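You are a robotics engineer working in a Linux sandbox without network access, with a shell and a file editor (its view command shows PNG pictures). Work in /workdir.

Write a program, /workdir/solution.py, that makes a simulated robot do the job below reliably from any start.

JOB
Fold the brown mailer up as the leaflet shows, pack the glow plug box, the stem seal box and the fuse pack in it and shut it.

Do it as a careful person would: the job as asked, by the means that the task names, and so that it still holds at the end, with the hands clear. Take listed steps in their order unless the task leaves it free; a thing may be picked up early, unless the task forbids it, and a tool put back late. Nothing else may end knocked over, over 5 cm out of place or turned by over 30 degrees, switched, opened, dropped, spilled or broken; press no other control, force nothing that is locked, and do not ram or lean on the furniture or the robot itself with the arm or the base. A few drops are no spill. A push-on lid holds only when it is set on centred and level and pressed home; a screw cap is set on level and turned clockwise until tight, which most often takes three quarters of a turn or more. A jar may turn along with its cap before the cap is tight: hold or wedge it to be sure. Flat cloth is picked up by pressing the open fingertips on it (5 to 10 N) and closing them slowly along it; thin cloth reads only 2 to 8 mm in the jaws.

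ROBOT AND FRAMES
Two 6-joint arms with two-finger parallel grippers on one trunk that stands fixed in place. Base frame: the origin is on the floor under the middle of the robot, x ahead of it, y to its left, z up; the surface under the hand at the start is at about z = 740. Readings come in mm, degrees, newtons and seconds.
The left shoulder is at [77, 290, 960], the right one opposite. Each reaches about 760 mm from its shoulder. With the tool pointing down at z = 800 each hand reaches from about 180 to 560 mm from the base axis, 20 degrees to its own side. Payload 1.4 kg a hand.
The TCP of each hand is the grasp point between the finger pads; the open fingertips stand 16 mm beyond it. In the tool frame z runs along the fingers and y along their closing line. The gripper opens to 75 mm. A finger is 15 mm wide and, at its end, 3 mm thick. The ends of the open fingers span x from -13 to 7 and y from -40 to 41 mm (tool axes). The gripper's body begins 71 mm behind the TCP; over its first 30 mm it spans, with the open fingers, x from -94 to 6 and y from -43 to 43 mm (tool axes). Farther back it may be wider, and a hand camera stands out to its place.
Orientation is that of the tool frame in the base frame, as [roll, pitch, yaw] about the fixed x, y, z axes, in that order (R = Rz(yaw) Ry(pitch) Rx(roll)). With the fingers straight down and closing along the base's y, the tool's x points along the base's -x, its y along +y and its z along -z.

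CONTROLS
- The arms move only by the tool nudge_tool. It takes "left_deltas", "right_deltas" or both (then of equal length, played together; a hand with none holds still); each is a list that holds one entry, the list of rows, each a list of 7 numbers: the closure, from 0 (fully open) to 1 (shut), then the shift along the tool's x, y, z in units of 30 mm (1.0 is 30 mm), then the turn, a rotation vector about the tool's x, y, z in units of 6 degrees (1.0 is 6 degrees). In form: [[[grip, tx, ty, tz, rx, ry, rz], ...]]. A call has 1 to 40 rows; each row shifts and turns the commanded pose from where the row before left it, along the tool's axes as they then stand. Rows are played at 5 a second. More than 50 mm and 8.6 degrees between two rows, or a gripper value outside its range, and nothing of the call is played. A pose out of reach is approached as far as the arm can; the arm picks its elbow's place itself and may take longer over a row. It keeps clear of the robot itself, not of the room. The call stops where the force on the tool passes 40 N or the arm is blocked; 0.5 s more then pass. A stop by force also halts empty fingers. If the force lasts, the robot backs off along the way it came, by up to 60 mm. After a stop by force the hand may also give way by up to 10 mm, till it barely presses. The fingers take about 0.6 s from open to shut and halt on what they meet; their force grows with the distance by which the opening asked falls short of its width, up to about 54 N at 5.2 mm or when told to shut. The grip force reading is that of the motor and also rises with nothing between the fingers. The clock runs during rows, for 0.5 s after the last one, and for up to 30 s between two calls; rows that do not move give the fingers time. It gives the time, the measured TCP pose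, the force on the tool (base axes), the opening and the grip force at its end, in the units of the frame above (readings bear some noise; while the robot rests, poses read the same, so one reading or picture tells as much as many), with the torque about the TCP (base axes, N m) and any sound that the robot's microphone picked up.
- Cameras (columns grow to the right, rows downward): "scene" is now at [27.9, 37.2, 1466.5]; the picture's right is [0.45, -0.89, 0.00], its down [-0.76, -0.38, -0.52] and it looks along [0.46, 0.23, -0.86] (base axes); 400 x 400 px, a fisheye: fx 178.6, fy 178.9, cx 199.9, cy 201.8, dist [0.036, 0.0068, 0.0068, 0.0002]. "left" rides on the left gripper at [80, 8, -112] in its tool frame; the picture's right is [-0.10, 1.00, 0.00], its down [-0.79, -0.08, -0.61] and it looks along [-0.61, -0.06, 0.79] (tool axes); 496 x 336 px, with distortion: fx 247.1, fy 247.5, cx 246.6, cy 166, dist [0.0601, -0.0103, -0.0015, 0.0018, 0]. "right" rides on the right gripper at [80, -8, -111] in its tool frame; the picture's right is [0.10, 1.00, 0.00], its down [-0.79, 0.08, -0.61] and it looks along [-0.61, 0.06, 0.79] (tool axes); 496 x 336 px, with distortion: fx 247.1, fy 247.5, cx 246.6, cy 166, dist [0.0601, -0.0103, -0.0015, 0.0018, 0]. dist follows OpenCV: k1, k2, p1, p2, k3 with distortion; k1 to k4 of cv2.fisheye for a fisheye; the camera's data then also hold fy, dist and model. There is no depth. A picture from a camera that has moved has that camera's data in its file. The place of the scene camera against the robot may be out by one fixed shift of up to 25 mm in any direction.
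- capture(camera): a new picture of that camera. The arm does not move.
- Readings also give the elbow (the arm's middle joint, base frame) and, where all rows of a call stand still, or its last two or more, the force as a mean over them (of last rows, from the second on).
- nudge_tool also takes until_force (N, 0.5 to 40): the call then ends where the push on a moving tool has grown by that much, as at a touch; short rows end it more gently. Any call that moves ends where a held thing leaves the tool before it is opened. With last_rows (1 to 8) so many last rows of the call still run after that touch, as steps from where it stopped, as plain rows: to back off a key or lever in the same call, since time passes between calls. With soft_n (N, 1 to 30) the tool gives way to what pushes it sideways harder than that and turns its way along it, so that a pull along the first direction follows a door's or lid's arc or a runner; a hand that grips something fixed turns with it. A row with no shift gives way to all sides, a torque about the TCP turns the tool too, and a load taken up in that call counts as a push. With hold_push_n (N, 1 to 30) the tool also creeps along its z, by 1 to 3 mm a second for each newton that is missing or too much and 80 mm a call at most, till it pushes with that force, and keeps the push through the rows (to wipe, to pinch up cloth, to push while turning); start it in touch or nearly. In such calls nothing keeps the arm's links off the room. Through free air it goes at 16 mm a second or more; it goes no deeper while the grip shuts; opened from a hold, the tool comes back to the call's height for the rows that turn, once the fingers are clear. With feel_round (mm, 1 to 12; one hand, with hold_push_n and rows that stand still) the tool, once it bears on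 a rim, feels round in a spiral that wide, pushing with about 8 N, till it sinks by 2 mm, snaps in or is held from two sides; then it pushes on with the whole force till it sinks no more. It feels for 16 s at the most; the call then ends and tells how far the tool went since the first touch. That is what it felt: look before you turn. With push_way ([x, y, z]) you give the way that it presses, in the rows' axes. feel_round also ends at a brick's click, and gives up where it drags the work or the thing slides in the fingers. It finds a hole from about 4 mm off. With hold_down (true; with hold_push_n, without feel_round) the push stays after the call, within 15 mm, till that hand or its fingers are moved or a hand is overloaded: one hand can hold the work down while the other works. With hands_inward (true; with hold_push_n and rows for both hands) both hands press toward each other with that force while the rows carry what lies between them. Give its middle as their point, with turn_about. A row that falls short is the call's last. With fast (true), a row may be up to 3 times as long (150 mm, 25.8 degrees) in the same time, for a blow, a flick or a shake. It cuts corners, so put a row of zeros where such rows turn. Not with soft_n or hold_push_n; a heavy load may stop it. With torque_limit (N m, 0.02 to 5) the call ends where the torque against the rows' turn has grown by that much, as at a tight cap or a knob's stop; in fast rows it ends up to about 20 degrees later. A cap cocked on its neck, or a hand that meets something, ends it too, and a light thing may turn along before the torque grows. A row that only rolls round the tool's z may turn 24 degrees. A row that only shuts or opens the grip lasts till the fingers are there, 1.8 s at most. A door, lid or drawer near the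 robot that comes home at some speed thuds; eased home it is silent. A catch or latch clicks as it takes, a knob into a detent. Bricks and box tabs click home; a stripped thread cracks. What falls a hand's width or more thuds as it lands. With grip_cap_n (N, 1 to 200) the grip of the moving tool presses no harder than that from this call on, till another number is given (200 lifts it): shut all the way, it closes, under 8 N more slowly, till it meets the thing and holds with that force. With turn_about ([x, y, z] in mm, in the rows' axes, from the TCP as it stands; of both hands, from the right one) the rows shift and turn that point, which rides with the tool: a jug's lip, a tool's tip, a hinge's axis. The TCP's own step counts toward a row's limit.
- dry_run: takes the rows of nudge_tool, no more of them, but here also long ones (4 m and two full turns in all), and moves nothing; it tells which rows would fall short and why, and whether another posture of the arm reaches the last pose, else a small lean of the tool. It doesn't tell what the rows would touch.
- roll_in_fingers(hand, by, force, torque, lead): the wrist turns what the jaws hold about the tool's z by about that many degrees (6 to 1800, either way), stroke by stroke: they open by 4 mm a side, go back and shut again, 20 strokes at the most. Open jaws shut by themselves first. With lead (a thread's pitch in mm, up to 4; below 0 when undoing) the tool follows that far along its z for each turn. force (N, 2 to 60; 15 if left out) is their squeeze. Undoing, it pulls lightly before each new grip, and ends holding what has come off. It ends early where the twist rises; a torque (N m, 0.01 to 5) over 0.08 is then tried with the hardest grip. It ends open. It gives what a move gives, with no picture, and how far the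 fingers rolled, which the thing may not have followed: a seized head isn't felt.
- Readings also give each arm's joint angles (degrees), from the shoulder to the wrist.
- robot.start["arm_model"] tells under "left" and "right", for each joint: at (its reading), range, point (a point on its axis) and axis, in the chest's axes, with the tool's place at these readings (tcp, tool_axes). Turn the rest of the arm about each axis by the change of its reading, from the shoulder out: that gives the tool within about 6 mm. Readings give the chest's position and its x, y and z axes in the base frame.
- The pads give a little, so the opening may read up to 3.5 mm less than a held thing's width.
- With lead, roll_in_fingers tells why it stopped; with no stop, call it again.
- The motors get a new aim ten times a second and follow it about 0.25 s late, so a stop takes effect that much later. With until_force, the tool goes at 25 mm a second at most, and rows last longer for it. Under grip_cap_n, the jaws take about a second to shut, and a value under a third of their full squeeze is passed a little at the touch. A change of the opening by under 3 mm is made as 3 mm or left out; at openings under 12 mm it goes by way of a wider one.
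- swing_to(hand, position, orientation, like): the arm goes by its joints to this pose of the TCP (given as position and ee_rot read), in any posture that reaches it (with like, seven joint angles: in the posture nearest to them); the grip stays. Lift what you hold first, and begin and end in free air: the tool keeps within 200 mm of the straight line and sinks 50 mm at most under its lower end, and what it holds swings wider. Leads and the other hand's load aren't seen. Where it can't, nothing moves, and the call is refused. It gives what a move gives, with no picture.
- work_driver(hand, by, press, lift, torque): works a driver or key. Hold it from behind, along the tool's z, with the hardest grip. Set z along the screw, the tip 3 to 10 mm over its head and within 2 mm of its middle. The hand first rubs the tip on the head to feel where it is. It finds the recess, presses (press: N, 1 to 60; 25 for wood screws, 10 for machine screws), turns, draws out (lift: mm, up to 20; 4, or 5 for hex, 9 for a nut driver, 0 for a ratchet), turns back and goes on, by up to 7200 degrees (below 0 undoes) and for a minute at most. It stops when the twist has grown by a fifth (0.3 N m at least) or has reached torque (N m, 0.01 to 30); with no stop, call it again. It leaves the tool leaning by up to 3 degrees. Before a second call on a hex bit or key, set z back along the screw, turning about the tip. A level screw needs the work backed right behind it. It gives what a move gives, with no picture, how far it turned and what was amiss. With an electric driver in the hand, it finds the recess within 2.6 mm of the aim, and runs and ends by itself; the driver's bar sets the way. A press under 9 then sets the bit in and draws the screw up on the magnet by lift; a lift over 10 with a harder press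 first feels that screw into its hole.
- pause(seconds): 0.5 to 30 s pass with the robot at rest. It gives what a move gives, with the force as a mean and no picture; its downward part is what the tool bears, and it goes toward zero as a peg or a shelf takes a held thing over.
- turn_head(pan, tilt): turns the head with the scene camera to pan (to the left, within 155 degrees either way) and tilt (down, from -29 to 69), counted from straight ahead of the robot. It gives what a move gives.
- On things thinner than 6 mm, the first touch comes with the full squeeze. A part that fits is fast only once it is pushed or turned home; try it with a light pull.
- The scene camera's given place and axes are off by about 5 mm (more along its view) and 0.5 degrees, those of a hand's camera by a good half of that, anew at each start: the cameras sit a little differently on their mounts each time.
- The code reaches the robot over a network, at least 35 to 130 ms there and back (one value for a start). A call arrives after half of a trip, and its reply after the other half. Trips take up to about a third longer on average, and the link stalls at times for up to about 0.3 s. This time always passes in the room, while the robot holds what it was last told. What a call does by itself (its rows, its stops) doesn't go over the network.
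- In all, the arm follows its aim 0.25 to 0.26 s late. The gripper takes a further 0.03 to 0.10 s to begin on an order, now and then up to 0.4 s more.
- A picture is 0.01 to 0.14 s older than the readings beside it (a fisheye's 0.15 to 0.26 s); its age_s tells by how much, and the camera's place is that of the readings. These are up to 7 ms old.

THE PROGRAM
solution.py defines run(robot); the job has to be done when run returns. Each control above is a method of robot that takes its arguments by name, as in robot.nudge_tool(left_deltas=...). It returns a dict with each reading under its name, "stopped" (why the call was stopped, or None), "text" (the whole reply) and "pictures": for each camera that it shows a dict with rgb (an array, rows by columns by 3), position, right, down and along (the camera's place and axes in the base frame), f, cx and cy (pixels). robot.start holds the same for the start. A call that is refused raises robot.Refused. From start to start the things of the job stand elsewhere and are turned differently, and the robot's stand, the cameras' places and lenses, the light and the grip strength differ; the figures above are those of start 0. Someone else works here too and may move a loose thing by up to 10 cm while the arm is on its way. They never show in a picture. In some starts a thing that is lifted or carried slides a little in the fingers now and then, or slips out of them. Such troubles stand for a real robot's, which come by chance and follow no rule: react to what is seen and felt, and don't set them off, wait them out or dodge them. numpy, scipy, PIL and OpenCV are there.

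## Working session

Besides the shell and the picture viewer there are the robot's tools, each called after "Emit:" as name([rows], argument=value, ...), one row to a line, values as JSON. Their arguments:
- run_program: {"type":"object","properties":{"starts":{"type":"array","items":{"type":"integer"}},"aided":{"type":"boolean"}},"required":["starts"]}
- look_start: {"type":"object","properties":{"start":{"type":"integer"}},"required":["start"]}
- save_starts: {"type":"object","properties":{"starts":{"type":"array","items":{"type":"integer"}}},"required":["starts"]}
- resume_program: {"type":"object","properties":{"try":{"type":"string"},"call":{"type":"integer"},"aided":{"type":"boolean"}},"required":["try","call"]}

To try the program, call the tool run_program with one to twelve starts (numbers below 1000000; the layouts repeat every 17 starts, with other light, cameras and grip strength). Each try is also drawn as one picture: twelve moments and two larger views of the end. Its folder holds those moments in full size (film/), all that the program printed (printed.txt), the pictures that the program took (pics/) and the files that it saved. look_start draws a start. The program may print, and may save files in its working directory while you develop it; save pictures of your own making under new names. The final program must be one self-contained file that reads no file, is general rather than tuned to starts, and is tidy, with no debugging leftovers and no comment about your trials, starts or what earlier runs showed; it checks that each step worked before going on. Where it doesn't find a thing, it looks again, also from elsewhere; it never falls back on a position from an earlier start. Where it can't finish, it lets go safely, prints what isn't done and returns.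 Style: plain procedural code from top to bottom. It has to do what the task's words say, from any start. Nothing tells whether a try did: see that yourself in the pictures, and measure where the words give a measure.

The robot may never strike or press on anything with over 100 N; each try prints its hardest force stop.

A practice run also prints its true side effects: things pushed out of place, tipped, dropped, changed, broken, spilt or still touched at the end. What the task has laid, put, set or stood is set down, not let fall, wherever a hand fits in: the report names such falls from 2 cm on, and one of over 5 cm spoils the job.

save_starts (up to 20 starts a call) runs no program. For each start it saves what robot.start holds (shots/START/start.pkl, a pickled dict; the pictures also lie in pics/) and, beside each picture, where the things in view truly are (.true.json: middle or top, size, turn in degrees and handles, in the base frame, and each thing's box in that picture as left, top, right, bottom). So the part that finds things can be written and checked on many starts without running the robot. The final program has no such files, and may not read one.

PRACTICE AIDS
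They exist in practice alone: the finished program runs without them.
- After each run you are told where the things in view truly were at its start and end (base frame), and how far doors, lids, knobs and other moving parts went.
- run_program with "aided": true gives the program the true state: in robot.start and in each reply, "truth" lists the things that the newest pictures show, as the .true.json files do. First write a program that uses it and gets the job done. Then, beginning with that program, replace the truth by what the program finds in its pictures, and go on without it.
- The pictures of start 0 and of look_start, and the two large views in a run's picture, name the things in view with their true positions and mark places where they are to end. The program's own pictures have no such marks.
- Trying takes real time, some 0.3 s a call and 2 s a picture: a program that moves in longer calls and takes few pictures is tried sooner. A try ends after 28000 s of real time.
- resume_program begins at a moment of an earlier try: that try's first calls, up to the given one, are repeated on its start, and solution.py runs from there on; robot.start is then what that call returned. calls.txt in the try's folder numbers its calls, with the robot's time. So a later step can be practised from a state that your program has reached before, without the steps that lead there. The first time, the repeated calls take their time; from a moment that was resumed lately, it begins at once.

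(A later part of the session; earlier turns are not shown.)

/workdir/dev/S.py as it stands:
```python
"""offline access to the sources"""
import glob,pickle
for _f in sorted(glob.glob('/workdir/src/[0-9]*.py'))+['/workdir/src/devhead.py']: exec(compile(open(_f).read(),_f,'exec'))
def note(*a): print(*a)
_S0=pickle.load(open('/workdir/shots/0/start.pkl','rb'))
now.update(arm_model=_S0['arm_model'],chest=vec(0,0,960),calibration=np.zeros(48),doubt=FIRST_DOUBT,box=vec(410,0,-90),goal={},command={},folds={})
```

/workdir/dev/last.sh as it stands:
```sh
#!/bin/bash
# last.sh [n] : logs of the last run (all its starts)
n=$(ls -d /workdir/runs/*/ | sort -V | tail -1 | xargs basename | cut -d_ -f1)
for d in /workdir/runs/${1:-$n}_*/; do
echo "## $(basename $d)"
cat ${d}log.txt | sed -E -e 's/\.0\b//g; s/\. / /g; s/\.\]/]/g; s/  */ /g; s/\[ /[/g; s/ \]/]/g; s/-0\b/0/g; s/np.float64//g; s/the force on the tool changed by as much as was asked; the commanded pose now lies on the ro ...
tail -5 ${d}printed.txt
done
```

```bash
cd /workdir && cat src/50_sides.py
```

```text
# ---------------------------------------------------------------- ears and side walls

def front_grip(side, angle, along, lean, clear=0.0):
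    """Fingertip place and tool axes for pinching the front wall's top edge on one side of its middle."""
    axes, shift = panel_frames({"front": angle})["front"]
    tool = aim(axes @ (-side * sin(lean), cos(lean), 0), -side * X)
    return axes @ (side * along, -114, 1.5) + shift - clear * tool[:, 2], tool


def hold_front(side, along=70, lean=28):
    """Pinch the front wall and set it upright. That holds the whole mailer."""
    angle = now["folds"]["front"]
    tip, tool = front_grip(side, angle, along, lean, 45)
    travel({side: pose(tip + vec(side * 80, 0, 70), tool, 40)})
    move({side: [pose(tip, tool, 40), pose(*front_grip(side, angle, along, lean), 40)]}, step=12, rest=1)
    move({side: pose(*front_grip(side, angle, along, lean), 0)}, rest=4)
    note("hold", opening_of(side))  #dev
    move({side: pose(*front_grip(side, 90, along, lean), 0)}, turn=4, rest=1)
    now["folds"]["front"] = 88


def release_front(side):
    move({side: backed_off(side, 0, 40)}, rest=3)
    move({side: backed_off(side, 50)}, step=15)
    withdraw(side, (side * 60, 0, 60))


def ear_pusher(side, wall, angle, wall_angle):
    """A waypoint with the shut fingers against the outside of an ear that stands at this angle."""
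    way = 1 if wall == "back" else -1
    tip = on_panel((wall + " ear", side), (side * 145, way * 91.5, -4.5), {wall: wall_angle, (wall + " ear", side): angle})
    if wall == "front":
        return pose(tip, leaning(side, 36, -side * X), 0)
    swing = np.interp(angle, (20, 90, 150), (0, 30, 46))
    tail = cos(swing) * side * X - sin(swing) * Y
    return pose(tip, aim(-sin(47) * tail - cos(47) * Z, cos(swing) * Y + sin(swing) * side * X), 0)


def fold_ear(side, wall):
    """Sweep an ear inward, far enough that it springs back to square."""
    upright = now["folds"][wall]
    start = ear_pusher(side, wall, -24 if wall == "front" else -34, upright)
    travel({side: (start[0] + box_frame()[1] @ (side * 110, 0, 70), *start[1:])})
    move({side: [(start[0] + box_frame()[1] @ (side * 45, 0, 10), *start[1:]), start]}, step=20)
    move({side: [ear_pusher(side, wall, angle, upright) for angle in range(-10, 100, 12)]}, step=6, rest=1)
    yielded = upright if wall == "front" else upright - 8
    move({side: [ear_pusher(side, wall, angle, yielded) for angle in range(114, 175, 12)]}, step=6, rest=3)
    move({side: [ear_pusher(side, wall, angle, upright) for angle in range(150, 50, -15)]}, step=10)
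    now["folds"][wall + " ear", side] = 84
    withdraw(side, (side * 80, 0, 50))


def side_tool(side, lean):
    """Tool axes that shut across a side wall, lean out to that side, and keep clear of the lid."""
    axes = rot(-side * lean * -Y) @ rot(22 * X)
    return aim(axes @ -Z, axes @ Y)


def inner_wall_point(side, outer, curl, depth=44):
    """A point on the outside of the inner side wall, when the side is raised and curled so far."""
    return on_panel(("inner", side), (side * (183 + depth), -8, 0),
                    {("outer", side): outer, ("top", side): curl / 2, ("inner", side): curl / 2})


def scoop_side(side):
    """Tilt the mailer by the held front wall and get a finger under the side that hangs free."""
    low, held = side_tool(side, 58), now["goal"][-side]
    tilted = held[0] + 15 * Z, rot(box_frame()[1] @ (-5 * side * Y)) @ held[1], *held[2:]
    travel({side: pose((side * 290, -8, 90), low, 0)})
    move({side: pose((side * 275, -8, 16), low, 0), -side: tilted}, step=20, rest=2)
    move({side: pose((side * 225, -8, 16), low, 0)}, step=12)
    move({side: pose(inner_wall_point(side, 15, 10), low, 0), -side: held}, step=8)


def raise_side(side):
    """Bend a side up to the ears, so that it stays half raised."""
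    path = [pose(inner_wall_point(side, outer, 10), side_tool(side, lean), 0)
            for outer, lean in [(30, 58), (45, 56), (60, 54), (75, 52), (90, 52)]]
    move({side: path + path[-2::-1]}, step=10)
    now["folds"]["outer", side] = 45
    move({side: shifted(side, (side * 50, 0, 0))}, step=20)
    withdraw(side, (side * 20, 0, 70))


def ear_clamp(side, back, height=0.0, push=(0, 0, 0), roll=0.0):
    """A waypoint with the open fingers' slanted sides across the top edges of both ears of a side."""
    tool = rot(-roll * X) @ aim((-side * cos(40), 0, -sin(40)), -Z)
    edge = on_panel(("back ear", side), (side * 123, 130.7, 1.5), {"back": back, ("back ear", side): 88})
    return pose(edge - rot(-roll * X) @ (40 * Y) + height * Z + tool @ (18, 0, 18), tool, 75, push)


def clamp_ears(side):
    """Draw the back wall upright by its ear and keep both walls so by pressing on their ears."""
    back = now["folds"]["back"]
    above = ear_clamp(side, back, 30, roll=4)
    travel({side: (above[0] + box_frame()[1] @ (side * 90, -20, 50), *above[1:])})
    move({side: [above, ear_clamp(side, back, 8, roll=4)]}, step=15, rest=1)
    move({side: ear_clamp(side, back, 0, (0, -6, -11), 4)}, step=3, rest=1)
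    move({side: [ear_clamp(side, angle, 0, (0, -4, -12), 4) for angle in np.linspace(back, 94, 6)]}, step=4, rest=1)
    wanted, angle = tip_of(side)[1] + 7, 90
    for roll in (4, 4, 4, 0, 0):
        move({side: ear_clamp(side, angle, 0, -12 * Z, roll)}, step=3, rest=1)
        angle -= max(0, wanted - tip_of(side)[1]) / 1.5
    now["folds"]["back"] = 88


def cupped(side, curl, height, push):
    """A waypoint with one fingertip on the curled inner wall and the other against the outer wall."""
    inner, outer = inner_wall_point(side, 90, curl, 42), vec(side * 104.5, -8, height)
    span = inner - outer
    lean = np.degrees(np.arctan2(span[2], abs(span[0])))
    return pose((inner + outer) / 2, side_tool(side, lean), np.linalg.norm(span), -side * push * X)


def roll_side(side):
    """With a finger under a side, raise it, roll its inner half over the ears and press the tabs home."""
    path = [finger(inner_wall_point(side, outer, curl), -side * X, side_tool(side, lean), opening)
            for outer, curl, lean, opening in [(25, 17, 58, 0), (40, 24, 58, 0), (55, 30, 55, 0), (70, 30, 52, 15),
                                               (85, 30, 52, 35), (90, 45, 52, 55)]]
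    move({side: path}, step=8, rest=1)
    path = [cupped(side, curl, height, 2) for curl, height in
            [(60, 55), (75, 52), (90, 50), (105, 47), (120, 43), (135, 38), (150, 33)]]
    move({side: path}, step=4, rest=1)
    now["folds"].update({("outer", side): 90, ("top", side): 90, ("inner", side): 90})


def seat_tabs(side):
    """Squeeze a rolled side flat, ease its tabs over their slots and press them in till they click."""
    level, middle, heard = side_tool(side, -2), side * 99.8, now["clicks"]
    move({side: [pose((side * 86, -8, 26), level, 36), pose((side * 85, -8, 12), level, 39)]}, step=4, rest=1)
    move({side: pose((middle, -8, 12), level, 0)}, step=3, rest=4)
    for attempt in range(4):
        move({side: pose((middle, -8, 12), level, 26)}, rest=2)
        move({side: pose((middle, -8, 12), level, 0)}, rest=10, grip_cap_n=5)
        note("side pinch", opening_of(side))  #dev
        found = tip_of(side)[0]
        move({side: pose((middle, -8, 12), level, 30)}, rest=2, grip_cap_n=200)
        move({side: [pose((middle, -14, 92), level, 30), pose((found, 0, 90), level, 0)]}, step=15, rest=2)
        move({side: [pose((found, 0, 78), level, 0), pose((found, 4, 77), level, 0, -24 * Z)]}, step=3, rest=3)
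        move({side: pose((middle, -14, 95), level, 0)}, step=10)
        if now["clicks"] > heard:
            break
        move({side: [pose((middle, -14, 92), level, 36), pose((middle, -8, 12), level, 36)]}, step=10, rest=1)
    withdraw(side, (side * 80, 0, 30))
    return now["clicks"] > heard


def fold_ears(side):
    hold_front(-side)
    fold_ear(side, "front")
    measure([take_view(0)], {"back": 10})
    fold_ear(side, "back")


def fold_sides():
    fold_ears(-1)
    release_front(1)
    fold_ears(1)
    scoop_side(1)
    raise_side(1)
    release_front(-1)
    measure([take_view(0)], {"back": 10, "front": 5, ("outer", 1): 10})
    mark("ears")  #dev
    fold_sides2()  #dev
def fold_sides2():  #dev
    hold_front(1, 50, 15)
    clamp_ears(-1)
    release_front(1)
    low = side_tool(1, 58)
    travel({1: pose((290, -8, 90), low, 0)})
    move({1: [pose((280, -8, 28), low, 0), pose((225, -8, 28), low, 0)]}, step=15)
    roll_side(1)
    seat_tabs(1)
    move({-1: shifted(-1, (-12, -8, 24))}, step=10)
    withdraw(-1, (-80, -15, 40))
    assert now["clicks"]  #dev
    measure([take_view(0)], {"back": 5})
    mark("first side")  #dev
    hold_front(1)
    scoop_side(-1)
    roll_side(-1)
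    seat_tabs(-1)
    release_front(1)
    measure([take_view(0)], {"back": 5})
```

Emit:
resume_program(try="049_start0", call=208, aided=true)

```text
start 0: the program ran to its end; ended at 512 s after 8 calls; force stops 0; side effects: parts mailer left front ear is still touched; parts mailer left back ear is still touched; picture: runs/050_start0/film.png
truly, at the start (base frame, mm): brown mailer middle [425.0, 25.0, 741.0], turned -102.0 degrees; glow plug box middle [462.0, 378.0, 748.0], turned -87.0 degrees; brown mailer inside top [428.0, 24.0, 743.0], turned -102.0 degrees; stem seal box middle [365.0, -343.0, 748.0], turned 170.0 degrees; fuse pack middle [514.0, -360.0, 748.0], turned 35.0 degrees; brown mailer right inner wall middle [380.0, -190.0, 741.0], turned to 0.0 degrees (shut 90.0, open 0.0); brown mailer right wall top middle [388.0, -151.0, 741.0], turned to 0.0 degrees (shut 90.0, open 0.0); brown mailer left front ear middle [356.0, 170.0, 741.0], turned to -0.0 degrees (shut 90.0, open 0.0); brown mailer front wall middle [329.0, 45.0, 741.0], turned to 0.0 degrees (shut 90.0, open 0.0); brown mailer right outer wall middle [396.0, -112.0, 741.0], turned to 0.0 degrees (shut 90.0, open 0.0); brown mailer right front ear middle [304.0, -80.0, 741.0], turned to -0.0 degrees (shut 90.0, open 0.0); brown mailer left outer wall middle [453.0, 162.0, 741.0], turned to 0.0 degrees (shut 90.0, open 0.0); brown mailer right back ear middle [493.0, -120.0, 741.0], turned to 0.0 degrees (shut 90.0, open 0.0); brown mailer left wall top middle [461.0, 201.0, 741.0], turned to 0.0 degrees (shut 90.0, open 0.0); brown mailer left inner wall middle [469.0, 239.0, 741.0], turned to 0.0 degrees (shut 90.0, open 0.0); brown mailer left back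 ear middle [545.0, 130.0, 741.0], turned to 0.0 degrees (shut 90.0, open 0.0)
truly, at the end (base frame, mm): brown mailer middle [405.0, -1.0, 741.0], turned -92.0 degrees; glow plug box middle [462.0, 378.0, 748.0], turned -87.0 degrees; brown mailer inside top [409.0, -1.0, 743.0], turned -92.0 degrees; stem seal box middle [365.0, -343.0, 748.0], turned 170.0 degrees; fuse pack middle [514.0, -360.0, 748.0], turned 35.0 degrees; brown mailer right inner wall middle [402.0, -98.0, 779.0], turned to 89.7 degrees (shut 90.0, open 0.0); brown mailer right outer wall middle [401.0, -105.0, 778.0], turned to 89.6 degrees (shut 90.0, open 0.0); brown mailer right back ear middle [435.0, -102.0, 776.0], turned to 89.6 degrees (shut 90.0, open 0.0); brown mailer right front ear middle [367.0, -100.0, 777.0], turned to 89.5 degrees (shut 90.0, open 0.0); brown mailer right wall top middle [402.0, -101.0, 815.0], turned to 89.7 degrees (shut 90.0, open 0.0); brown mailer left front ear middle [373.0, 97.0, 777.0], turned to 95.8 degrees (shut 90.0, open 0.0); brown mailer left back ear middle [441.0, 96.0, 776.0], turned to 93.5 degrees (shut 90.0, open 0.0); brown mailer left lid wing middle [469.0, 116.0, 875.0], turned to -0.1 degrees (shut 90.0, open 0.0); brown mailer left outer wall middle [409.0, 139.0, 742.0], turned to 0.2 degrees (shut 90.0, open 0.0); brown mailer front wall middle [342.0, 1.0, 778.0], turned to 88.7 degrees (shut 90.0, open 0.0); brown mailer back wall middle [466.0, -3.0, 778.0], turned to 90.5 degrees (shut 90.0, open 0.0)
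truly, parts that move: brown mailer right inner wall turns from 90 (shut) to 0 (open) degrees: 0 at the start, 0 to 108.1 on the way, 89.7 at the end; brown mailer right wall top turns from 90 (shut) to 0 (open) degrees: 0 at the start, 0 to 89.8 on the way, 89.7 at the end; brown mailer left front ear turns from 90 (shut) to 0 (open) degrees: -0 at the start, -0 to 95.8 on the way, 95.8 at the end; brown mailer front wall turns from 90 (shut) to 0 (open) degrees: 0 at the start, 0 to 88.7 on the way, 88.7 at the end; brown mailer right outer wall turns from 90 (shut) to 0 (open) degrees: 0 at the start, 0 to 90.3 on the way, 89.6 at the end; brown mailer right front ear turns from 90 (shut) to 0 (open) degrees: -0 at the start, -0 to 90 on the way, 89.5 at the end; brown mailer left outer wall turns from 90 (shut) to 0 (open) degrees: 0 at the start, 0 to 0.3 on the way, 0.2 at the end; brown mailer right back ear turns from 90 (shut) to 0 (open) degrees: 0 at the start, 0 to 89.9 on the way, 89.6 at the end
```

```bash
cd /workdir && dev/last.sh 049 | tail -22 | cut -c1-330; echo; dev/last.sh | cut -c1-330
```

```text
## 049_start0
resumed 045_start0/marks.pkl 0.7
486 run r[102 15 29] e[2 -3 -1] F[-1 2 -2] o22 | box(404,-1,-92) F=89 Lbe=93 Lfe=95 Rbe=90 Rfe=90 Ri=108 Ro=90 Rt=70
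488 run r[100 16 26] e[1 -2 0] F[-1 2 -2] o22 | box(404,-1,-92) F=89 Lbe=93 Lfe=95 Rbe=90 Rfe=90 Ri=108 Ro=90 Rt=70
489 run r[100 17 25] e[1 -1 1] F[0 1 -2] o22 | box(404,-1,-92) F=89 Lbe=93 Lfe=95 Rbe=90 Rfe=90 Ri=108 Ro=90 Rt=70
490 run r[100 17 22] e[1 -1 0] F[0 1 -2] o22 | box(404,-1,-92) B=91 F=89 Lbe=93 Lfe=95 Rbe=90 Rfe=90 Ri=108 Ro=90 Rt=70
491 run r[100 17 21] e[0 -1 1] F[1 0 -2] o22 | box(404,-1,-92) B=91 F=89 Lbe=93 Lfe=95 Rbe=90 Rfe=90 Ri=108 Ro=90 Rt=70
492 run r[100 17 19] e[1 -1 1] F[0 0 -1] o22 | box(404,-1,-92) B=90 F=89 Lbe=93 Lfe=95 Rbe=90 Rfe=90 Ri=108 Ro=90 Rt=70
494 run r[100 17 17] e[1 -1 1] F[-1 0 -2] o22 | box(404,-1,-92) B=90 F=89 Lbe=93 Lfe=95 Rbe=90 Rfe=90 Ri=108 Ro=90 Rt=70
495 run r[101 17 16] e[1 -1 2] F[-1 3 -6] o22 | box(404,-1,-92) B=90 F=89 Lbe=93 Lfe=95 Rbe=90 Rfe=90 Ri=108 Ro=90 Rt=70
496 run r[101 17 15] e[1 -1 3] F[-1 4 -12] o22 | box(404,-1,-92) B=90 F=89 Lbe=93 Lfe=95 Rbe=90 Rfe=90 Ri=107 Ro=90 Rt=70
497 run r[100 17 14] e[1 -1 4] F[-4 8 -21] o22 | box(404,-1,-92) B=90 F=89 Lbe=93 Lfe=95 Rbe=90 Rfe=90 Ri=107 Ro=90 Rt=70
=== MARK palm t 498.3 box(404,-1,-92) B=90 F=89 Lbe=93 Lfe=95 Rbe=90 Rfe=90 Ri=107 Ro=90 Rt=70
501 run r[100 17 14] e[0 -1 4] F[-6 7 -19] o12 | box(404,-1,-92) B=90 F=89 Lbe=93 Lfe=95 Rbe=91 Rfe=91 Ri=108 Ro=90 Rt=69
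11.7 10 [('outer wall', 90.4), ('inner wall', 108.5), ('wall top', 68.9)]
503 run r[97 18 15] e[-3 0 5] F[-2 5 -16] o22 | box(404,-1,-92) B=90 F=89 Lbe=93 Lfe=95 Rbe=90 Rfe=90 Ri=107 Ro=90 Rt=70
504 run r[96 18 14] e[-3 0 7] F[-4 9 -25] o22 | box(404,-1,-92) B=90 F=89 Lbe=93 Lfe=95 Rbe=90 Rfe=90 Ri=107 Ro=90 Rt=70
506 run r[96 19 16] e[-3 1 0] F[0 2 -1] o22 | box(404,-1,-92) B=90 F=89 Lbe=93 Lfe=96 Rbe=90 Rfe=90 Ri=108 Ro=90 Rt=70

## 050_start0
resumed 049_start0/marks.pkl 0.4
500 run r[102 18 14] e[2 0 4] F[-5 8 -18] o8 | box(404,-1,-92) B=91 F=88 Lbe=93 Lfe=95 Rbe=90 Rfe=90 Ri=106 Ro=90 Rt=74
200 8.5 53.8 [('outer wall', 90.3), ('inner wall', 106.3), ('wall top', 73.8)]
502 run r[98 19 14] e[-2 1 4] F[1 3 -12] o19 | box(404,-1,-92) B=91 F=88 Lbe=93 Lfe=95 Rbe=90 Rfe=90 Ri=96 Ro=90 Rt=84 heard: click, click
[('inner wall', 95.6), ('outer wall', 90.1), ('wall top', 83.8)]
504 run r[101 19 13] e[1 1 3] F[-3 6 -12] o9 | box(404,-1,-92) B=91 F=88 Lbe=93 Lfe=96 Rbe=90 Rfe=90 Ri=94 Ro=90 Rt=87
30 8.8 28.2 [('outer wall', 90.3), ('inner wall', 93.6), ('wall top', 86.8)]
506 run r[98 20 14] e[-2 2 3] F[-2 4 -10] o18 | box(404,-1,-92) B=91 F=88 Lbe=93 Lfe=96 Rbe=90 Rfe=90 Ri=93 Ro=90 Rt=87
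[('inner wall', 92.6), ('outer wall', 90.2), ('wall top', 86.8)]
508 run r[101 20 13] e[2 2 3] F[-2 3 -11] o8 | box(404,-1,-92) B=91 F=88 Lbe=93 Lfe=96 Rbe=90 Rfe=90 Ri=91 Ro=90 Rt=90
200 8.5 53.8 [('outer wall', 90.2), ('inner wall', 90.6), ('wall top', 89.8)]
509 run r[98 20 14] e[-2 2 4] F[0 2 -10] o19 | box(404,-1,-92) B=91 F=88 Lbe=93 Lfe=96 Rbe=90 Rfe=90 Ri=90 Ro=90 Rt=90
[('inner wall', 89.7), ('outer wall', 90.1), ('wall top', 89.7)]
511 run r[98 20 13] e[-2 2 5] F[-1 5 -17] o19 | box(405,-1,-92) B=90 F=88 Lbe=93 Lfe=96 Rbe=90 Rfe=90 Ri=90 Ro=90 Rt=90
512 run r[100 18 19] e[0 0 -1] F[3 -2 2] o19 | box(405,-1,-92) B=90 F=89 Lbe=94 Lfe=96 Rbe=90 Rfe=90 Ri=90 Ro=90 Rt=90
```

```bash
cd /workdir && cat src/30_steps.py src/40_walls.py
```

```text
# ---------------------------------------------------------------- getting ready

WORKPLACE = vec(410, -15, -90)


def in_room(tip, tool, opening):
    """A waypoint given in the robot's base frame."""
    return vec(*tip), tool, opening, np.zeros(3)


def parked(side):
    return in_room((230, 480 * side * -1, 960), aim(-Z, (1, -0.6 * side, 0)), 75)


def begin(robot):
    now.update(robot=robot, reading=robot.start, arm_model=robot.start["arm_model"],
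               chest=vec(*robot.start["chest position"]), calibration=np.zeros(48), doubt=FIRST_DOUBT,
               box=WORKPLACE.copy(), folds={}, goal={}, command={}, clicks=0)
    for side in HANDS:
        take_stock(side)
    now["reading"] = robot.turn_head(pan=0, tilt=60)
    move({side: parked(side) for side in HANDS}, step=45, rest=2)
    view = take_view(0)
    now["box"] = find_blank(view)
    measure([view], {})


def survey():
    """Look at the flat blank with each hand in many postures and calibrate on it."""
    views = [take_view(0)]
    for side in HANDS:
        for tip, pointing, slant in [
            ((330, 220, 120), (0, 0, -1), (1, -0.8, 0)),
            ((480, 190, 80), (0, 0, -1), (0, -1, 0)),
            ((540, 150, 130), (0.4, -0.6, -0.6), (-0.3, -1, 0)),
            ((430, 170, 100), (0, -0.7, -0.7), (1, 0, 0)),
            ((330, 130, 100), (0.3, -0.7, -0.6), (1, 0.3, 0)),
            ((300, 100, 70), (0, 0, -1), (1, 0, 0)),
            ((350, 20, 90), (0, -0.2, -1), (0.3, -1, 0)),
            ((430, 20, 70), (0.4, -0.1, -1), (1, 0, 0)),
        ]:
            flip = vec(1, -side, 1)
            move({side: in_room(flip * tip + TABLE * Z, aim(flip * pointing, flip * slant), 75)}, step=40, rest=2)
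            views.append(take_view(side))
        move({side: parked(side)}, step=45)
    return calibrate(views)


def drag_stroke(target):
    """Press a fingertip of each hand on the blank and slide it to another place and turn."""
    first = now["box"].copy()
    half_turn = rot((target[2] - first[2]) / 2 * Z)
    across = (half_turn.T @ -Y) @ box_frame()[1]
    spots = {side: 3 * Z + side * (215 * X if now["folds"] else 120 * across) for side in HANDS}
    tools = {side: aim((0.1, 0.15 * side, -1), X) for side in HANDS}

    def pressed(side, box, height, push):
        return vec(box[0], box[1], TABLE + height) + rot(box[2] * Z) @ spots[side], tools[side], 0, vec(*push)

    move({side: [pressed(side, first, 60, (0, 0, 0)), pressed(side, first, 10, (0, 0, 0))] for side in HANDS}, step=40)
    move({side: pressed(side, first, 0, (0, 0, -10)) for side in HANDS}, step=4, rest=1)
    stations = np.linspace(first, target, 6)
    paths = {side: [] for side in HANDS}
    for side in HANDS:
        for a, b in zip(stations, stations[1:]):
            way = unit(pressed(side, b, 0, Z)[0] - pressed(side, a, 0, Z)[0])
            paths[side].append(pressed(side, b, 0, 4.5 * way - 10 * Z))
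    move(paths, step=10, rest=1)
    move({side: [pressed(side, target, 0, (0, 0, -3)), pressed(side, target, 60, (0, 0, 0)), parked(side)]
          for side in HANDS}, step=40, rest=2)
    now["box"] = target.copy()
    measure([take_view(0)], {}, (25, 25, 10))


def slide_blank(target):
    for _ in range(12):
        miss = target - now["box"]
        if np.hypot(*miss[:2]) < 10 and abs(miss[2]) < 3:
            return
        drag_stroke(now["box"] + miss * min(1, 30 / abs(miss[2]), 120 / np.hypot(*miss[:2])))


# ---------------------------------------------------------------- front and back wall

def finger(point, toward, tool, opening, push=(0, 0, 0)):
    """A waypoint that puts one finger's tip at a point: the finger that lies toward a direction."""
    across = tool[:, 1] * np.sign(tool[:, 1] @ toward)
    return pose(point - across * opening / 2, tool, opening, push)


def leaning(side, lean, slant=Y):
    """Tool axes for fingers that point down and by so many degrees inward from their own side."""
    return aim((-side * sin(lean), 0, -cos(lean)), slant)


def backed_off(side, distance, opening=None):
    """The hand's last waypoint, drawn back along the fingers."""
    tip, tool, last_opening, _ = now["goal"][side]
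    return tip - distance * tool[:, 2], tool, last_opening if opening is None else opening, np.zeros(3)


def peel_ear(side, y):
    """Lift a flat ear by friction on its edge, so that it stays ajar. The other hand holds the blank."""
    out, length, opening, tool = side * X, 57, 30, leaning(side, 10)
    edge, spot, holder = vec(side * 157, y, 0), vec(-side * 10, y, 0), leaning(-side, 20)
    move({side: finger(edge + 7 * out + 45 * Z, out, tool, opening), -side: pose(spot + 45 * Z, holder, 0)})
    move({side: finger(edge + 7 * out + 5 * Z, out, tool, opening), -side: pose(spot + 8 * Z, holder, 0)},
         step=15, rest=1)
    move({side: finger(edge + 7 * out - Z, out, tool, opening, -9 * Z),
          -side: pose(spot + 3 * Z, holder, 0, 3 * out - 17 * Z)}, step=3, rest=1)
    outer_finger = np.sign(tool[:, 1] @ out) * opening / 2 * Y
    edge[2] = tip_of(side, outer_finger)[2]
    move({side: [finger(edge + 7 * out, out, tool, opening, -2 * Z),
                 finger(edge, out, tool, opening, -10 * out - 2 * Z)]}, step=2, rest=1)
    hinge = vec(tip_of(side, outer_finger)[0], y, edge[2]) - length * out
    sweep = [hinge + length * (out * cos(angle) + Z * sin(angle)) for angle in range(0, 49, 4)]
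    move({side: [finger(point, out, tool, opening, -10 * out) for point in sweep]}, step=4, rest=2)
    move({side: [finger(sweep[-1] + 4 * out + 4 * Z, out, tool, opening),
                 finger(sweep[-1] + 35 * out + 10 * Z, out, tool, opening)]}, step=8)


def ear_grip(side, wall, wall_angle, ear_angle, skew, slant, radius=30):
    """Fingertip place and tool axes for pinching an ear, at these angles of the wall and the ear."""
    way = 1 if wall == "back" else -1
    axes, shift = panel_frames({wall: wall_angle, (wall + " ear", side): ear_angle})[wall + " ear", side]
    tool = aim(axes @ (-side * cos(skew), -way * sin(skew), 0), axes @ Y * way * slant)
    return axes @ (side * (99.8 + radius), way * 112, 1.5) + shift, tool


def pinch_lifted_ear(side, wall, skew, slant):
    """Slide one finger under an ear that stands ajar and pinch it."""
    out, opening = side * X, 24
    tip, tool = ear_grip(side, wall, 0, 45, skew, slant)
    under = tool[:, 1] * np.sign(tool[:, 1] @ out)
    move({side: [finger(vec(side * 175, tip[1], 30), out, tool, opening),
                 finger(vec(side * 166, tip[1], 7), out, tool, opening)]}, step=15, turn=6)
    move({side: [finger(vec(side * 140, tip[1], 8), out, tool, opening), pose(tip - 7 * under, tool, opening),
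                 pose(tip - 3 * under, tool, 12), pose(tip, tool, 0)]}, step=6, rest=4)
    note("pinch", opening_of(side))  #dev
    return opening_of(side) > 1


def swing_wall(side, wall, stations, skew, slant, radius=30):
    """Turn a wall by its pinched ear. Each station gives the wall's angle, the ear's and the mailer's place."""
    path = []
    for a, b in zip(stations, stations[1:]):
        for wall_angle, ear_angle, *place in np.linspace(a, b, 5)[1:]:
            now["box"] = vec(*place)
            path.append(pose(*ear_grip(side, wall, wall_angle, ear_angle, skew, slant, radius), 0))
    move({side: path}, step=12, turn=4, rest=2)
    now["folds"].update({wall: wall_angle - 6, (wall + " ear", side): ear_angle})


def withdraw(side, by):
    """Move a hand clear of the mailer, then to its parking place."""
    move({side: shifted(side, by)}, step=20)
    travel({side: parked(side)})


def fold_back_wall():
    peel_ear(1, 97)
    pinch_lifted_ear(1, "back", 21, 1)
    withdraw(-1, (-30, 0, 70))
    first, middle, last = now["box"].copy(), vec(370, 0, -87), vec(400, 0, -86)
    swing_wall(1, "back", [(0, 45, *first), (40, 42, *(first + middle) / 2), (78, 38, *middle)], 21, 1)
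    measure([take_view(0)], {"back": 10, ("back ear", 1): 10})
    tip, tool = ear_grip(-1, "back", now["folds"]["back"], 0, 52, -1, 24)
    travel({-1: pose(tip + vec(-90, 0, 40), tool, 40)})
    measure([take_view(0), take_view(-1)], {"back": 5, ("back ear", 1): 5}, (5, 5, 2), (12, 8, 5, 4, 3))
    tip, tool = ear_grip(-1, "back", now["folds"]["back"], 0, 52, -1, 24)
    move({-1: [pose(tip - 55 * X, tool, 40), pose(tip, tool, 40)]}, step=12, rest=1)
    move({-1: pose(tip, tool, 0)}, rest=4)
    note("pinch", opening_of(-1))  #dev
    move({1: backed_off(1, 0, 36)}, rest=3)
    move({1: backed_off(1, 60)}, step=20)
    travel({1: parked(1)})
    mark("handed")  #dev
    first = now["box"].copy()
    swing_wall(-1, "back", [(now["folds"]["back"], 0, *first), (105, 0, *(first + last) / 2), (136, 0, *last)], 52, -1, 24)
    wait(15)
    swing_wall(-1, "back", [(136, 0, *last), (105, 0, *last), (82, 0, *last)], 52, -1, 24)
    let_go(-1)
    measure([take_view(0)], {"back": 10, ("back ear", 1): 15})


def let_go(side):
    move({side: backed_off(side, 0, 36)}, rest=3)
    move({side: shifted(side, (side * 60, 0, 10))}, step=20)
    withdraw(side, (side * 40, -30, 50))


def fold_front_wall():
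    slide_blank(vec(470, 0, -79))
    peel_ear(1, -97)
    pinch_lifted_ear(1, "front", 43, -1)
    withdraw(-1, (-60, 0, 70))
    first, last = now["box"].copy(), vec(385, 0, -90)
    swing_wall(1, "front", [(0, 45, *first), (30, 36, *first), (65, 14, *(first + last) / 2), (100, 0, *last),
                            (131, -6, *last)], 43, -1)
    wait(15)
    swing_wall(1, "front", [(131, -6, *last), (105, 0, *last), (80, 3, *last)], 43, -1)
    let_go(1)
    measure([take_view(0)], {"front": 10, "back": 5})
```

```bash
cd /workdir && cat src/20_vision.py
```

```text
# ---------------------------------------------------------------- the mailer's shape

def mirrored(half):
    return half + [(-x, y) for x, y in half[::-1]]


def arc(x, y, radius, first, last):
    return [(x + radius * cos(a), y + radius * sin(a)) for a in np.linspace(first, last, 5)]


def blank_panels():
    """For each panel: its parent, its direction from the crease, the crease's place, its outline."""
    ear = [(99.8, 64), (152, 64), (157, 68), (157, 116), (133, 130), (99.8, 132)]
    wing = [(92, 137), (100, 138), (110, 141.5), (120, 147.5), (130, 155.5), (140, 166), (150, 179),
            (155.5, 188), (155.5, 225), (92, 248)]
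    inner = [(183, 58.6), (253, 56), (253, 44), (256, 42), (256, 22), (253, 20)]
    panels = {
        "bottom": (None, Y, 0, mirrored([(103, -61.5), (103, 61.5)])),
        "front": ("bottom", -Y, 61.5, mirrored(arc(0, -134.5, 11, 80, 0) + [(100, -134.5), (100, -61.5)])),
        "back": ("bottom", Y, 61.5, mirrored([(100, 61.5), (100, 134.5)])),
        "lid": ("back", Y, 134.5, mirrored([(92, 134.5), (92, 254)])),
        "tuck": ("lid", Y, 254, mirrored([(88, 254)] + arc(76, 308, 12, 0, 90))),
    }
    for side in HANDS:
        for name, parent, crease, outline in [
            ("front ear", "front", 99.8, [(x, -y) for x, y in ear]),
            ("back ear", "back", 99.8, ear),
            ("wing", "lid", 92, wing),
            ("outer", "bottom", 103, [(103, -63), (176.3, -63), (176.3, 63), (103, 63)]),
            ("top", ("outer", side), 176.3, [(176.3, -58.8), (183, -58.8), (183, 58.8), (176.3, 58.8)]),
            ("inner", ("top", side), 183, inner + [(x, -y) for x, y in inner[::-1]]),
        ]:
            panels[name, side] = parent, side * X, crease, [(side * x, y) for x, y in outline]
    return panels


def rim_points():
    """Points all round every panel: the panel's number, the point, and the direction along the rim."""
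    found = []
    for number, (_, _, _, outline) in enumerate(PANELS.values()):
        corners = np.array(outline, float)
        following = np.roll(corners, -1, 0)
        sense = np.sign(np.sum(corners[:, 0] * following[:, 1] - corners[:, 1] * following[:, 0]))
        for a, b in zip(corners, following):
            count = max(1, round(np.linalg.norm(b - a) / 3))
            found += [[number, *(a + (b - a) * (i + 0.5) / count), 0, *(sense * unit(b - a)), 0] for i in range(count)]
    found = np.array(found)
    return found[:, 0].astype(int), found[:, 1:4], found[:, 4:]


PANELS = blank_panels()
RIM_PANEL, RIM_POINT, RIM_ALONG = rim_points()


def panel_frames(folds, box=(0, 0, 0), height=0.0):
    """Turn and shift that take each panel from the flat blank to its folded place."""
    frames = {"bottom": (rot(box[2] * Z), vec(box[0], box[1], height))}
    for name, (parent, outward, crease, _) in PANELS.items():
        if parent:
            hinge = outward * crease + 1.5 * Z
            fold = rot(np.cross(outward, Z) * folds.get(name, 0))
            turned, shift = frames[parent]
            frames[name] = turned @ fold, shift + turned @ (hinge - fold @ hinge)
    return frames


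def on_panel(name, point, folds):
    """Where a point of the flat blank lies in the box frame when the mailer is folded so."""
    turned, shift = panel_frames(folds)[name]
    return turned @ vec(*point) + shift


def on_panels(frames, numbers, points):
    turns, shifts = (np.array([frames[name][i] for name in PANELS]) for i in (0, 1))
    return np.einsum("nij,nj->ni", turns[numbers], points) + shifts[numbers]


# ---------------------------------------------------------------- cameras

def project(picture, camera, points):
    seen = (points - camera[0]) @ camera[1]
    k = picture["dist"]
    if picture["model"] == "fisheye":
        radius = np.hypot(seen[..., 0], seen[..., 1]) + 1e-9
        angle = np.arctan2(radius, seen[..., 2])
        scale = angle * np.polyval([k[3], k[2], k[1], k[0], 1], angle ** 2) / radius
        x, y = seen[..., 0] * scale, seen[..., 1] * scale
    else:
        a, b = (np.clip(seen[..., i] / np.maximum(seen[..., 2], 1e-3), -1.6, 1.6) for i in (0, 1))
        square = a * a + b * b
        scale = np.polyval([k[4], k[1], k[0], 1], square)
        x = a * scale + 2 * k[2] * a * b + k[3] * (square + 2 * a * a)
        y = b * scale + k[2] * (square + 2 * b * b) + 2 * k[3] * a * b
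    return np.stack([picture["f"] * x + picture["cx"], picture["fy"] * y + picture["cy"]], -1)


def given_camera(picture):
    u, _, v = np.linalg.svd(np.column_stack([picture["right"], picture["down"], picture["along"]]))
    return vec(*picture["position"]), u @ v


def mounted_camera(view, calibration):
    """A hand camera's pose relative to the hand as it is read, with its mount corrected."""
    place, axes = view["camera"]
    mount = arm_errors(view["side"], calibration)[2]
    return place + view["tool"] @ mount[:3], rot(view["tool"] @ mount[3:]) @ axes


def true_camera(view, calibration):
    if not view["side"]:
        place, axes = view["camera"]
        return place + calibration[42:45], rot(calibration[45:48]) @ axes
    place, axes = mounted_camera(view, calibration)
    turned, shift = arm_shift(view["side"], view["angles"], calibration)
    return turned @ place + shift, turned @ axes


def take_view(side):
    """A picture from a hand's camera or, with side 0, from the head's."""
    name = HANDS.get(side, "scene")
    reply = now["robot"].capture(camera=name)
    picture = reply["pictures"][name]
    view = {"side": side, "picture": picture, "camera": given_camera(picture), "edges": card_edges(picture)}
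    if side:
        view["tcp"], view["tool"], view["angles"] = read_pose(side, now["reading"])
    keep_view(view, reply)  #dev
    return view


def colours(picture):
    """Warmth (red over blue), purpleness (red and blue over green) and brightness of each pixel."""
    red, green, blue = cv2.split(cv2.GaussianBlur(picture["rgb"].astype(np.float32), (0, 0), 0.6) + 2)
    light = red + green + blue
    return (red - blue) / light, (red + blue - 2 * green) / light, light


def sample(image, pixels):
    height, width = image.shape[:2]
    columns, rows = np.clip(np.round(pixels).astype(int), 0, [width - 1, height - 1]).T
    return image[rows, columns]


def card_edges(picture):
    """Pixels and outward normals along the border between brown card and the bare table."""
    nothing = np.zeros((0, 2)), np.zeros((0, 2))
    warm, purple, light = colours(picture)
    brown = (warm > 0.09) & (warm < 0.26) & (np.abs(purple + 0.02) < 0.06) & (light > 200)
    solid = cv2.erode(brown.astype(np.uint8), np.ones((5, 5)))
    if solid.sum() < 50:
        return nothing
    card = [np.median(channel[solid > 0]) for channel in (warm, purple, light)]
    grey = (cv2.dilate(solid, np.ones((25, 25))) > 0) & (warm < card[0] - 0.09) & (light > 0.5 * card[2])
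    if grey.sum() < 50:
        return nothing
    table = [np.median(channel[grey]) for channel in (warm, purple)]
    share = (warm - table[0]) / (card[0] - table[0])
    is_card = (np.abs(share - 1) < 0.4) & (np.abs(purple - card[1]) < 0.05) & (light > 0.3 * card[2])
    is_table = (np.abs(share) < 0.35) & (np.abs(purple - table[1]) < 0.04) & (np.abs(light / card[2] - 0.95) < 0.5)
    fine = cv2.resize(np.clip(share, 0, 1), None, fx=4, fy=4, interpolation=cv2.INTER_LINEAR) > 0.5
    lines = [(line[:, 0] + 0.5) / 4 - 0.5
             for line in cv2.findContours(fine.astype(np.uint8), cv2.RETR_LIST, cv2.CHAIN_APPROX_NONE)[0]
             if len(line) > 60]
    pixels = np.vstack([line[::6] for line in lines])
    along = np.vstack([(np.roll(line, -8, 0) - np.roll(line, 8, 0))[::6] for line in lines])
    normals = np.c_[-along[:, 1], along[:, 0]] / (np.linalg.norm(along, axis=1)[:, None] + 1e-9)
    good = (pixels > 3).all(1) & (pixels < vec(*light.shape[::-1]) - 4).all(1)
    good &= sample(is_card, pixels - 4 * normals)
    good &= sample(is_table, pixels + 2.5 * normals) & sample(is_table, pixels + 4 * normals)
    return pixels[good] + normals[good] / 8, normals[good]


def silhouette(picture, camera, frames):
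    """The rim points that stand out against the background: panel, flat point, pixel, normal."""
    height, width = picture["rgb"].shape[:2]
    under, over = (on_panels(frames, RIM_PANEL, RIM_POINT + level * Z) for level in (0, 3))
    low, high = project(picture, camera, under), project(picture, camera, over)
    covered = np.zeros((2 * height, 2 * width), np.uint8)
    for number in range(len(PANELS)):
        for face in (low, high):
            cv2.fillPoly(covered, [np.int32((face[RIM_PANEL == number] * 2 + 0.5) * 16)], 1, shift=4)
    along = project(picture, camera, on_panels(frames, RIM_PANEL, RIM_POINT + RIM_ALONG)) - low
    along *= (np.sign(np.sum((over - under) * (camera[0] - under), 1)) / (np.linalg.norm(along, axis=1) + 1e-9))[:, None]
    normals = np.c_[-along[:, 1], along[:, 0]]
    upper = np.sum((high - low) * normals, 1)[:, None] > 0
    points, pixels = RIM_POINT + 3 * Z * upper, np.where(upper, high, low)
    seen = (under - camera[0]) @ camera[1]
    good = (seen[:, 2] > 0.55 * np.linalg.norm(seen, axis=1)) & (pixels > -30).all(1)
    good &= (pixels < [width + 30, height + 30]).all(1)
    for gap in (1.5, 3):
        good &= sample(covered, (pixels + gap * normals) * 2 + 0.5) == 0
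    return RIM_PANEL[good], points[good], pixels[good], normals[good]


def fit_outline(views, state, guess, spread, reaches, also=None):
    """Fit unknowns so that the mailer's outline lies on the edges in the views.

    state(unknowns) gives the panels' frames and a camera pose for each view. Returns the unknowns,
    their covariance and the number of edge points that agree in the end.
    """
    values, prior, scale = guess, np.linalg.inv(spread), np.sqrt(np.diag(spread)) / 100
    for reach in reaches:
        frames, cameras = state(values)
        nudged = [state(values + step) for step in np.diag(scale)]
        weight, pull, agreeing = prior.copy(), prior @ (guess - values), 0
        for number, view in enumerate(views):
            picture, (edges, edge_normals) = view["picture"], view["edges"]
            panels, points, pixels, normals = silhouette(picture, cameras[number], frames)
            if len(pixels) < 5 or len(edges) < 5:
                continue
            far, nearest = cKDTree(np.c_[pixels, reach * normals]).query(np.c_[edges, reach * edge_normals])
            misses = np.sum((edges - pixels[nearest]) * normals[nearest], 1)
            trust = (far < 1.5 * reach + 3) * np.clip(1 - (misses / reach) ** 2, 0, 1) ** 2 / (4 + reach ** 2)
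            slopes = np.array([np.sum((project(picture, c[number], on_panels(f, panels, points)) - pixels) * normals, 1)
                               for f, c in nudged])[:, nearest] / scale[:, None]
            weight += (slopes * trust) @ slopes.T
            pull += slopes @ (trust * misses)
            agreeing += np.sum((trust > 0) & (np.abs(misses) < 1.5))
        if also:
            misses = also(values)
            slopes = np.array([misses - also(values + step) for step in np.diag(scale)]) / scale[:, None]
            weight += slopes @ slopes.T
            pull += slopes @ misses
        values = values + np.linalg.solve(weight, pull)
    return values, np.linalg.inv(weight), agreeing


def fingertip_pixels(views):
    """Where the two open fingertips end in a hand's pictures; None if they don't stand out."""
    light = np.median([view["picture"]["rgb"].sum(-1) for view in views], 0).astype(np.float32)
    found = []
    for column, row in np.int32(project(views[0]["picture"], views[0]["camera"], fingertip_points(views[0]))):
        patch = cv2.resize(light[row - 20:row + 25, column - 22:column + 22], None, fx=4, fy=4)
        dark, bright = np.percentile(patch[-40:], 10), np.median(patch[:20])
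        _, labels, stats, _ = cv2.connectedComponentsWithStats(np.uint8(patch < (dark + bright) / 2))
        if bright < 1.3 * dark or len(stats) < 2:
            return None
        rows, columns = np.nonzero(labels == 1 + np.argmax(stats[1:, cv2.CC_STAT_AREA]))
        found.append(vec(columns[rows < rows.min() + 6].mean() + 0.5, rows.min()) / 4 + [column - 22.5, row - 20.5])
    return np.array(found)


def fingertip_points(view):
    return view["tcp"] + np.array([[6.8, -39, 13], [6.8, 39, 13]]) @ view["tool"].T


def calibrate(views):
    """Refine the arms' and cameras' errors, and the blank's place, from views of the flat blank."""
    tips = []
    for side in HANDS:
        own = [view for view in views if view["side"] == side]
        pixels = fingertip_pixels(own)
        if pixels is not None:
            tips.append((own[0], pixels))

    def fingertip_misses(values):
        return np.ravel([pixels - project(view["picture"], mounted_camera(view, values), fingertip_points(view))
                         for view, pixels in tips]) / 0.4

    def state(values):
        return panel_frames({}, values[48:], TABLE), [true_camera(view, values) for view in views]

    spread = np.diag(vec(*np.zeros(48), 15, 15, 3) ** 2)
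    spread[:48, :48] = now["doubt"]
    values, spread, agreeing = fit_outline(views, state, np.r_[now["calibration"], now["box"]], spread,
                                           (45, 35, 25, 18, 12, 8, 5, 4, 3), fingertip_misses)
    now["calibration"], now["box"], now["doubt"] = values[:48], values[48:], spread[:48, :48]
    note("calibrated", agreeing, sum(len(v["edges"][0]) for v in views), len(tips), fingertip_misses(values), values[48:])  #dev
    return agreeing / max(1, sum(len(view["edges"][0]) for view in views))


ARM_DOUBT = [3] * 6 + [0.5] * 6 + [3] * 3 + [0.4] * 3 + [3] * 3
FIRST_DOUBT = np.diag(vec(*ARM_DOUBT, *ARM_DOUBT, 15, 15, 15, 0.7, 0.7, 0.7) ** 2)


def table_map(view, height=3.0, cell=4.0):
    """The head camera's colours laid out on the table: grid of places, and colours at each."""
    places = np.stack(np.meshgrid(np.arange(0, 950, cell), np.arange(-700, 700, cell), [TABLE + height],
                                  indexing="ij"), -1)[:, :, 0]
    pixels = project(view["picture"], true_camera(view, now["calibration"]), places).astype(np.float32)
    return places, [cv2.remap(channel, pixels[..., 0], pixels[..., 1], cv2.INTER_LINEAR)
                    for channel in colours(view["picture"])]


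def find_blank(view):
    """The flat blank's place and turn, from the largest brown patch on the table."""
    places, (warm, purple, light) = table_map(view)
    brown = (warm > 0.08) & (warm < 0.26) & (np.abs(purple + 0.02) < 0.06) & (light > 200)
    brown = cv2.morphologyEx(np.uint8(brown), cv2.MORPH_OPEN, np.ones((7, 7)))
    best = (0, None)
    for yaw in range(-180, 180, 3):
        shape = np.zeros((171, 171), np.float32)
        for _, _, _, outline in PANELS.values():
            cv2.fillPoly(shape, [np.int32(np.round(np.array(outline) @ rot(yaw * Z)[:2, :2].T / 4 + 85))[:, ::-1]], 1)
        overlap = cv2.filter2D(np.float32(brown), -1, shape, borderType=cv2.BORDER_CONSTANT) / shape.sum()
        if overlap.max() > best[0]:
            best = overlap.max(), vec(*places.reshape(-1, 3)[overlap.argmax(), :2], yaw)
    return best[1] if best[0] > 0.75 else None


def measure(views, doubts, slack=(15, 15, 5), reaches=(25, 18, 12, 8, 5, 4, 3)):
    """Update the mailer's place, and the folds named in doubts, from views. Tells how well they fit."""
    names = list(doubts)
    cameras = [true_camera(view, now["calibration"]) for view in views]

    def state(values):
        return panel_frames({**now["folds"], **dict(zip(names, values[3:]))}, values[:3], TABLE), cameras

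    guess = np.r_[now["box"], [now["folds"].get(name, 0) for name in names]]
    values, spread, agreeing = fit_outline(views, state, guess, np.diag(vec(*slack, *doubts.values()) ** 2), reaches)
    now["box"] = values[:3]
    now["folds"].update(zip(names, values[3:]))
    note("measured", now["box"], {(k if isinstance(k, str) else k[0] + "-+"[k[1] > 0]): round(v) for k, v in zip(names, values[3:])}, agreeing, "of", sum(len(view["edges"][0]) for view in views))  #dev
    return agreeing / max(1, sum(len(view["edges"][0]) for view in views))
```

```bash
cd /workdir && cat dev/fake.py dev/build.py dev/row.py
```

```text
"""fake robot: checks joint margins, table clearance, panel hits and hand gaps of every move"""
from chk import *
import sys,types
CL={}
def _cloud(o,side):
    k=(round(o/3)*3,side)
    if k not in CL: CL[k]=cloud(*k)
    return CL[k]
VERB=dict(all=False)
def _state(side,g,q):
    tip,T,o,_=g;q=arm_angles(side,tip-T@TIP,T,q);c=arm_chain(side,q)
    mg=np.minimum(q-LIM[:,0],LIM[:,1]-q);m=mg.min() if np.linalg.norm(c[0]-tip+T@TIP)<2 else -99
    P,lab=_cloud(o,side);return q,m,int(mg.argmin()),P@T.T+tip,lab
def move(paths,step=30.,turn=7.,rest=0,**k):
    goals=fine_steps(paths,max(step,10),max(turn,5));f=sys._getframe(1)
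    if f.f_code.co_name=='travel': f=f.f_back
    M={s:(99,0) for s in paths};Zc={s:999 for s in paths};H={s:{} for s in paths};G=999;XB={s:999 for s in paths}
    for i in range(len(next(iter(goals.values())))):
        for s in paths:
            q,m,j,P,lab=_state(s,goals[s][i],now['command'][s][2]);now['goal'][s]=goals[s][i];now['command'][s]=(0,0,q);now['P'][s]=P
            M[s]=min(M[s],(round(m),j));far=lab%10>0;Zc[s]=min(Zc[s],round(P[far,2].min()-TABLE))
            near=(np.abs(P[:,1])<190)&(P[:,2]<900)
            if near.any(): XB[s]=min(XB[s],round(P[near,0].min()))
            B=to_box(P)
            for n,(R,t) in panel_frames(now['folds']).items():
                if abs(R[2,2])>.99 and t[2]<1 and now['folds'].get(n,0)==0 and abs(on_panel(n,(*PANELS[n][3][1],0),now['folds'])[2])<5: continue
                Q=(B[far]-t)@R;d=np.hypot(sample(SD[n],Q[:,:2]+500),np.maximum(np.abs(Q[:,2]-1.5)-1.5,0));a=d.argmin()
                nm=(n if isinstance(n,str) else n[0]+'-+'[n[1]>0])
                if d[a]<H[s].get(nm,(7,))[0]: H[s][nm]=(round(float(d[a])),LABEL[lab[far][a]])
        if len(now['P'])==2: G=min(G,round(cKDTree(now['P'][1][::3]).query(now['P'][-1][::3])[0].min()))
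    out=''
    for s in paths:
        w=(f" m{M[s][0]}j{M[s][1]}" if M[s][0]<15 else '')+(f" z{Zc[s]}" if Zc[s]<12 else '')+(f" x{XB[s]}" if XB[s]<215 else '')+''.join(f" {n}:{v[0]}{v[1]}" for n,v in H[s].items())
        if w: out+=' '+HANDS[s][0]+w
    if G<50: out+=f' gap{G}'
    if out or VERB['all']: print(f"{f.f_code.co_name}:{f.f_lineno}",out)
    return True
def tip_of(side,offset=(0,0,0)): g=now['goal'][side];return to_box(g[0]+g[1]@vec(*offset))
def opening_of(side): return 2.
def take_view(s): return None
def measure(*a,**k): return 1.
def mark(n): print('--',n)
def note(*a): pass
def wait(s): pass
def start(box,folds={}):
    now["clicks"]=type("C",(int,),{"__gt__":lambda a,b:True})(1)
    now.update(box=vec(*box),folds=dict(folds),P={})
    for s in HANDS:
        now['goal'][s]=parked(s);g=now['goal'][s];now['command'][s]=(0,0,arm_angles(s,g[0]-g[1]@TIP,g[1]))
import S as _S
for _n in 'move tip_of opening_of take_view measure mark note wait'.split(): setattr(_S,_n,globals()[_n])
"""build.py [final] < extra code : concatenates src/ into solution.py"""
import sys,glob,re
final=len(sys.argv)>1 and sys.argv[1]=='final'
src=[open(f).read() for f in sorted(glob.glob('/workdir/src/[0-9]*.py'))]
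if final: text=''.join(l for l in ''.join(src).splitlines(True) if not l.rstrip().endswith('#dev'))
else: text=''.join(src)+'\n'+open('/workdir/src/devhead.py').read()+sys.stdin.read()
compile(text,'solution.py','exec')
open('/workdir/solution.py','w').write(text)
"""row.py files... : side by side into tmp/m.png (optional crop l,t,r,b and zoom via env)"""
import sys,os
from PIL import Image
a=[Image.open(f) for f in sys.argv[1:]]
if 'CROP' in os.environ: a=[x.crop(eval(os.environ['CROP'])) for x in a]
z=float(os.environ.get('Z',1));a=[x.resize((int(x.width*z),int(x.height*z)),Image.LANCZOS) for x in a]
n=int(os.environ.get('N',len(a)));w=max(x.width for x in a);h=max(x.height for x in a)
m=Image.new('RGB',(w*n,h*-(-len(a)//n)))
for i,x in enumerate(a): m.paste(x,(w*(i%n),h*(i//n)))
m.save('/workdir/tmp/m.png')
```

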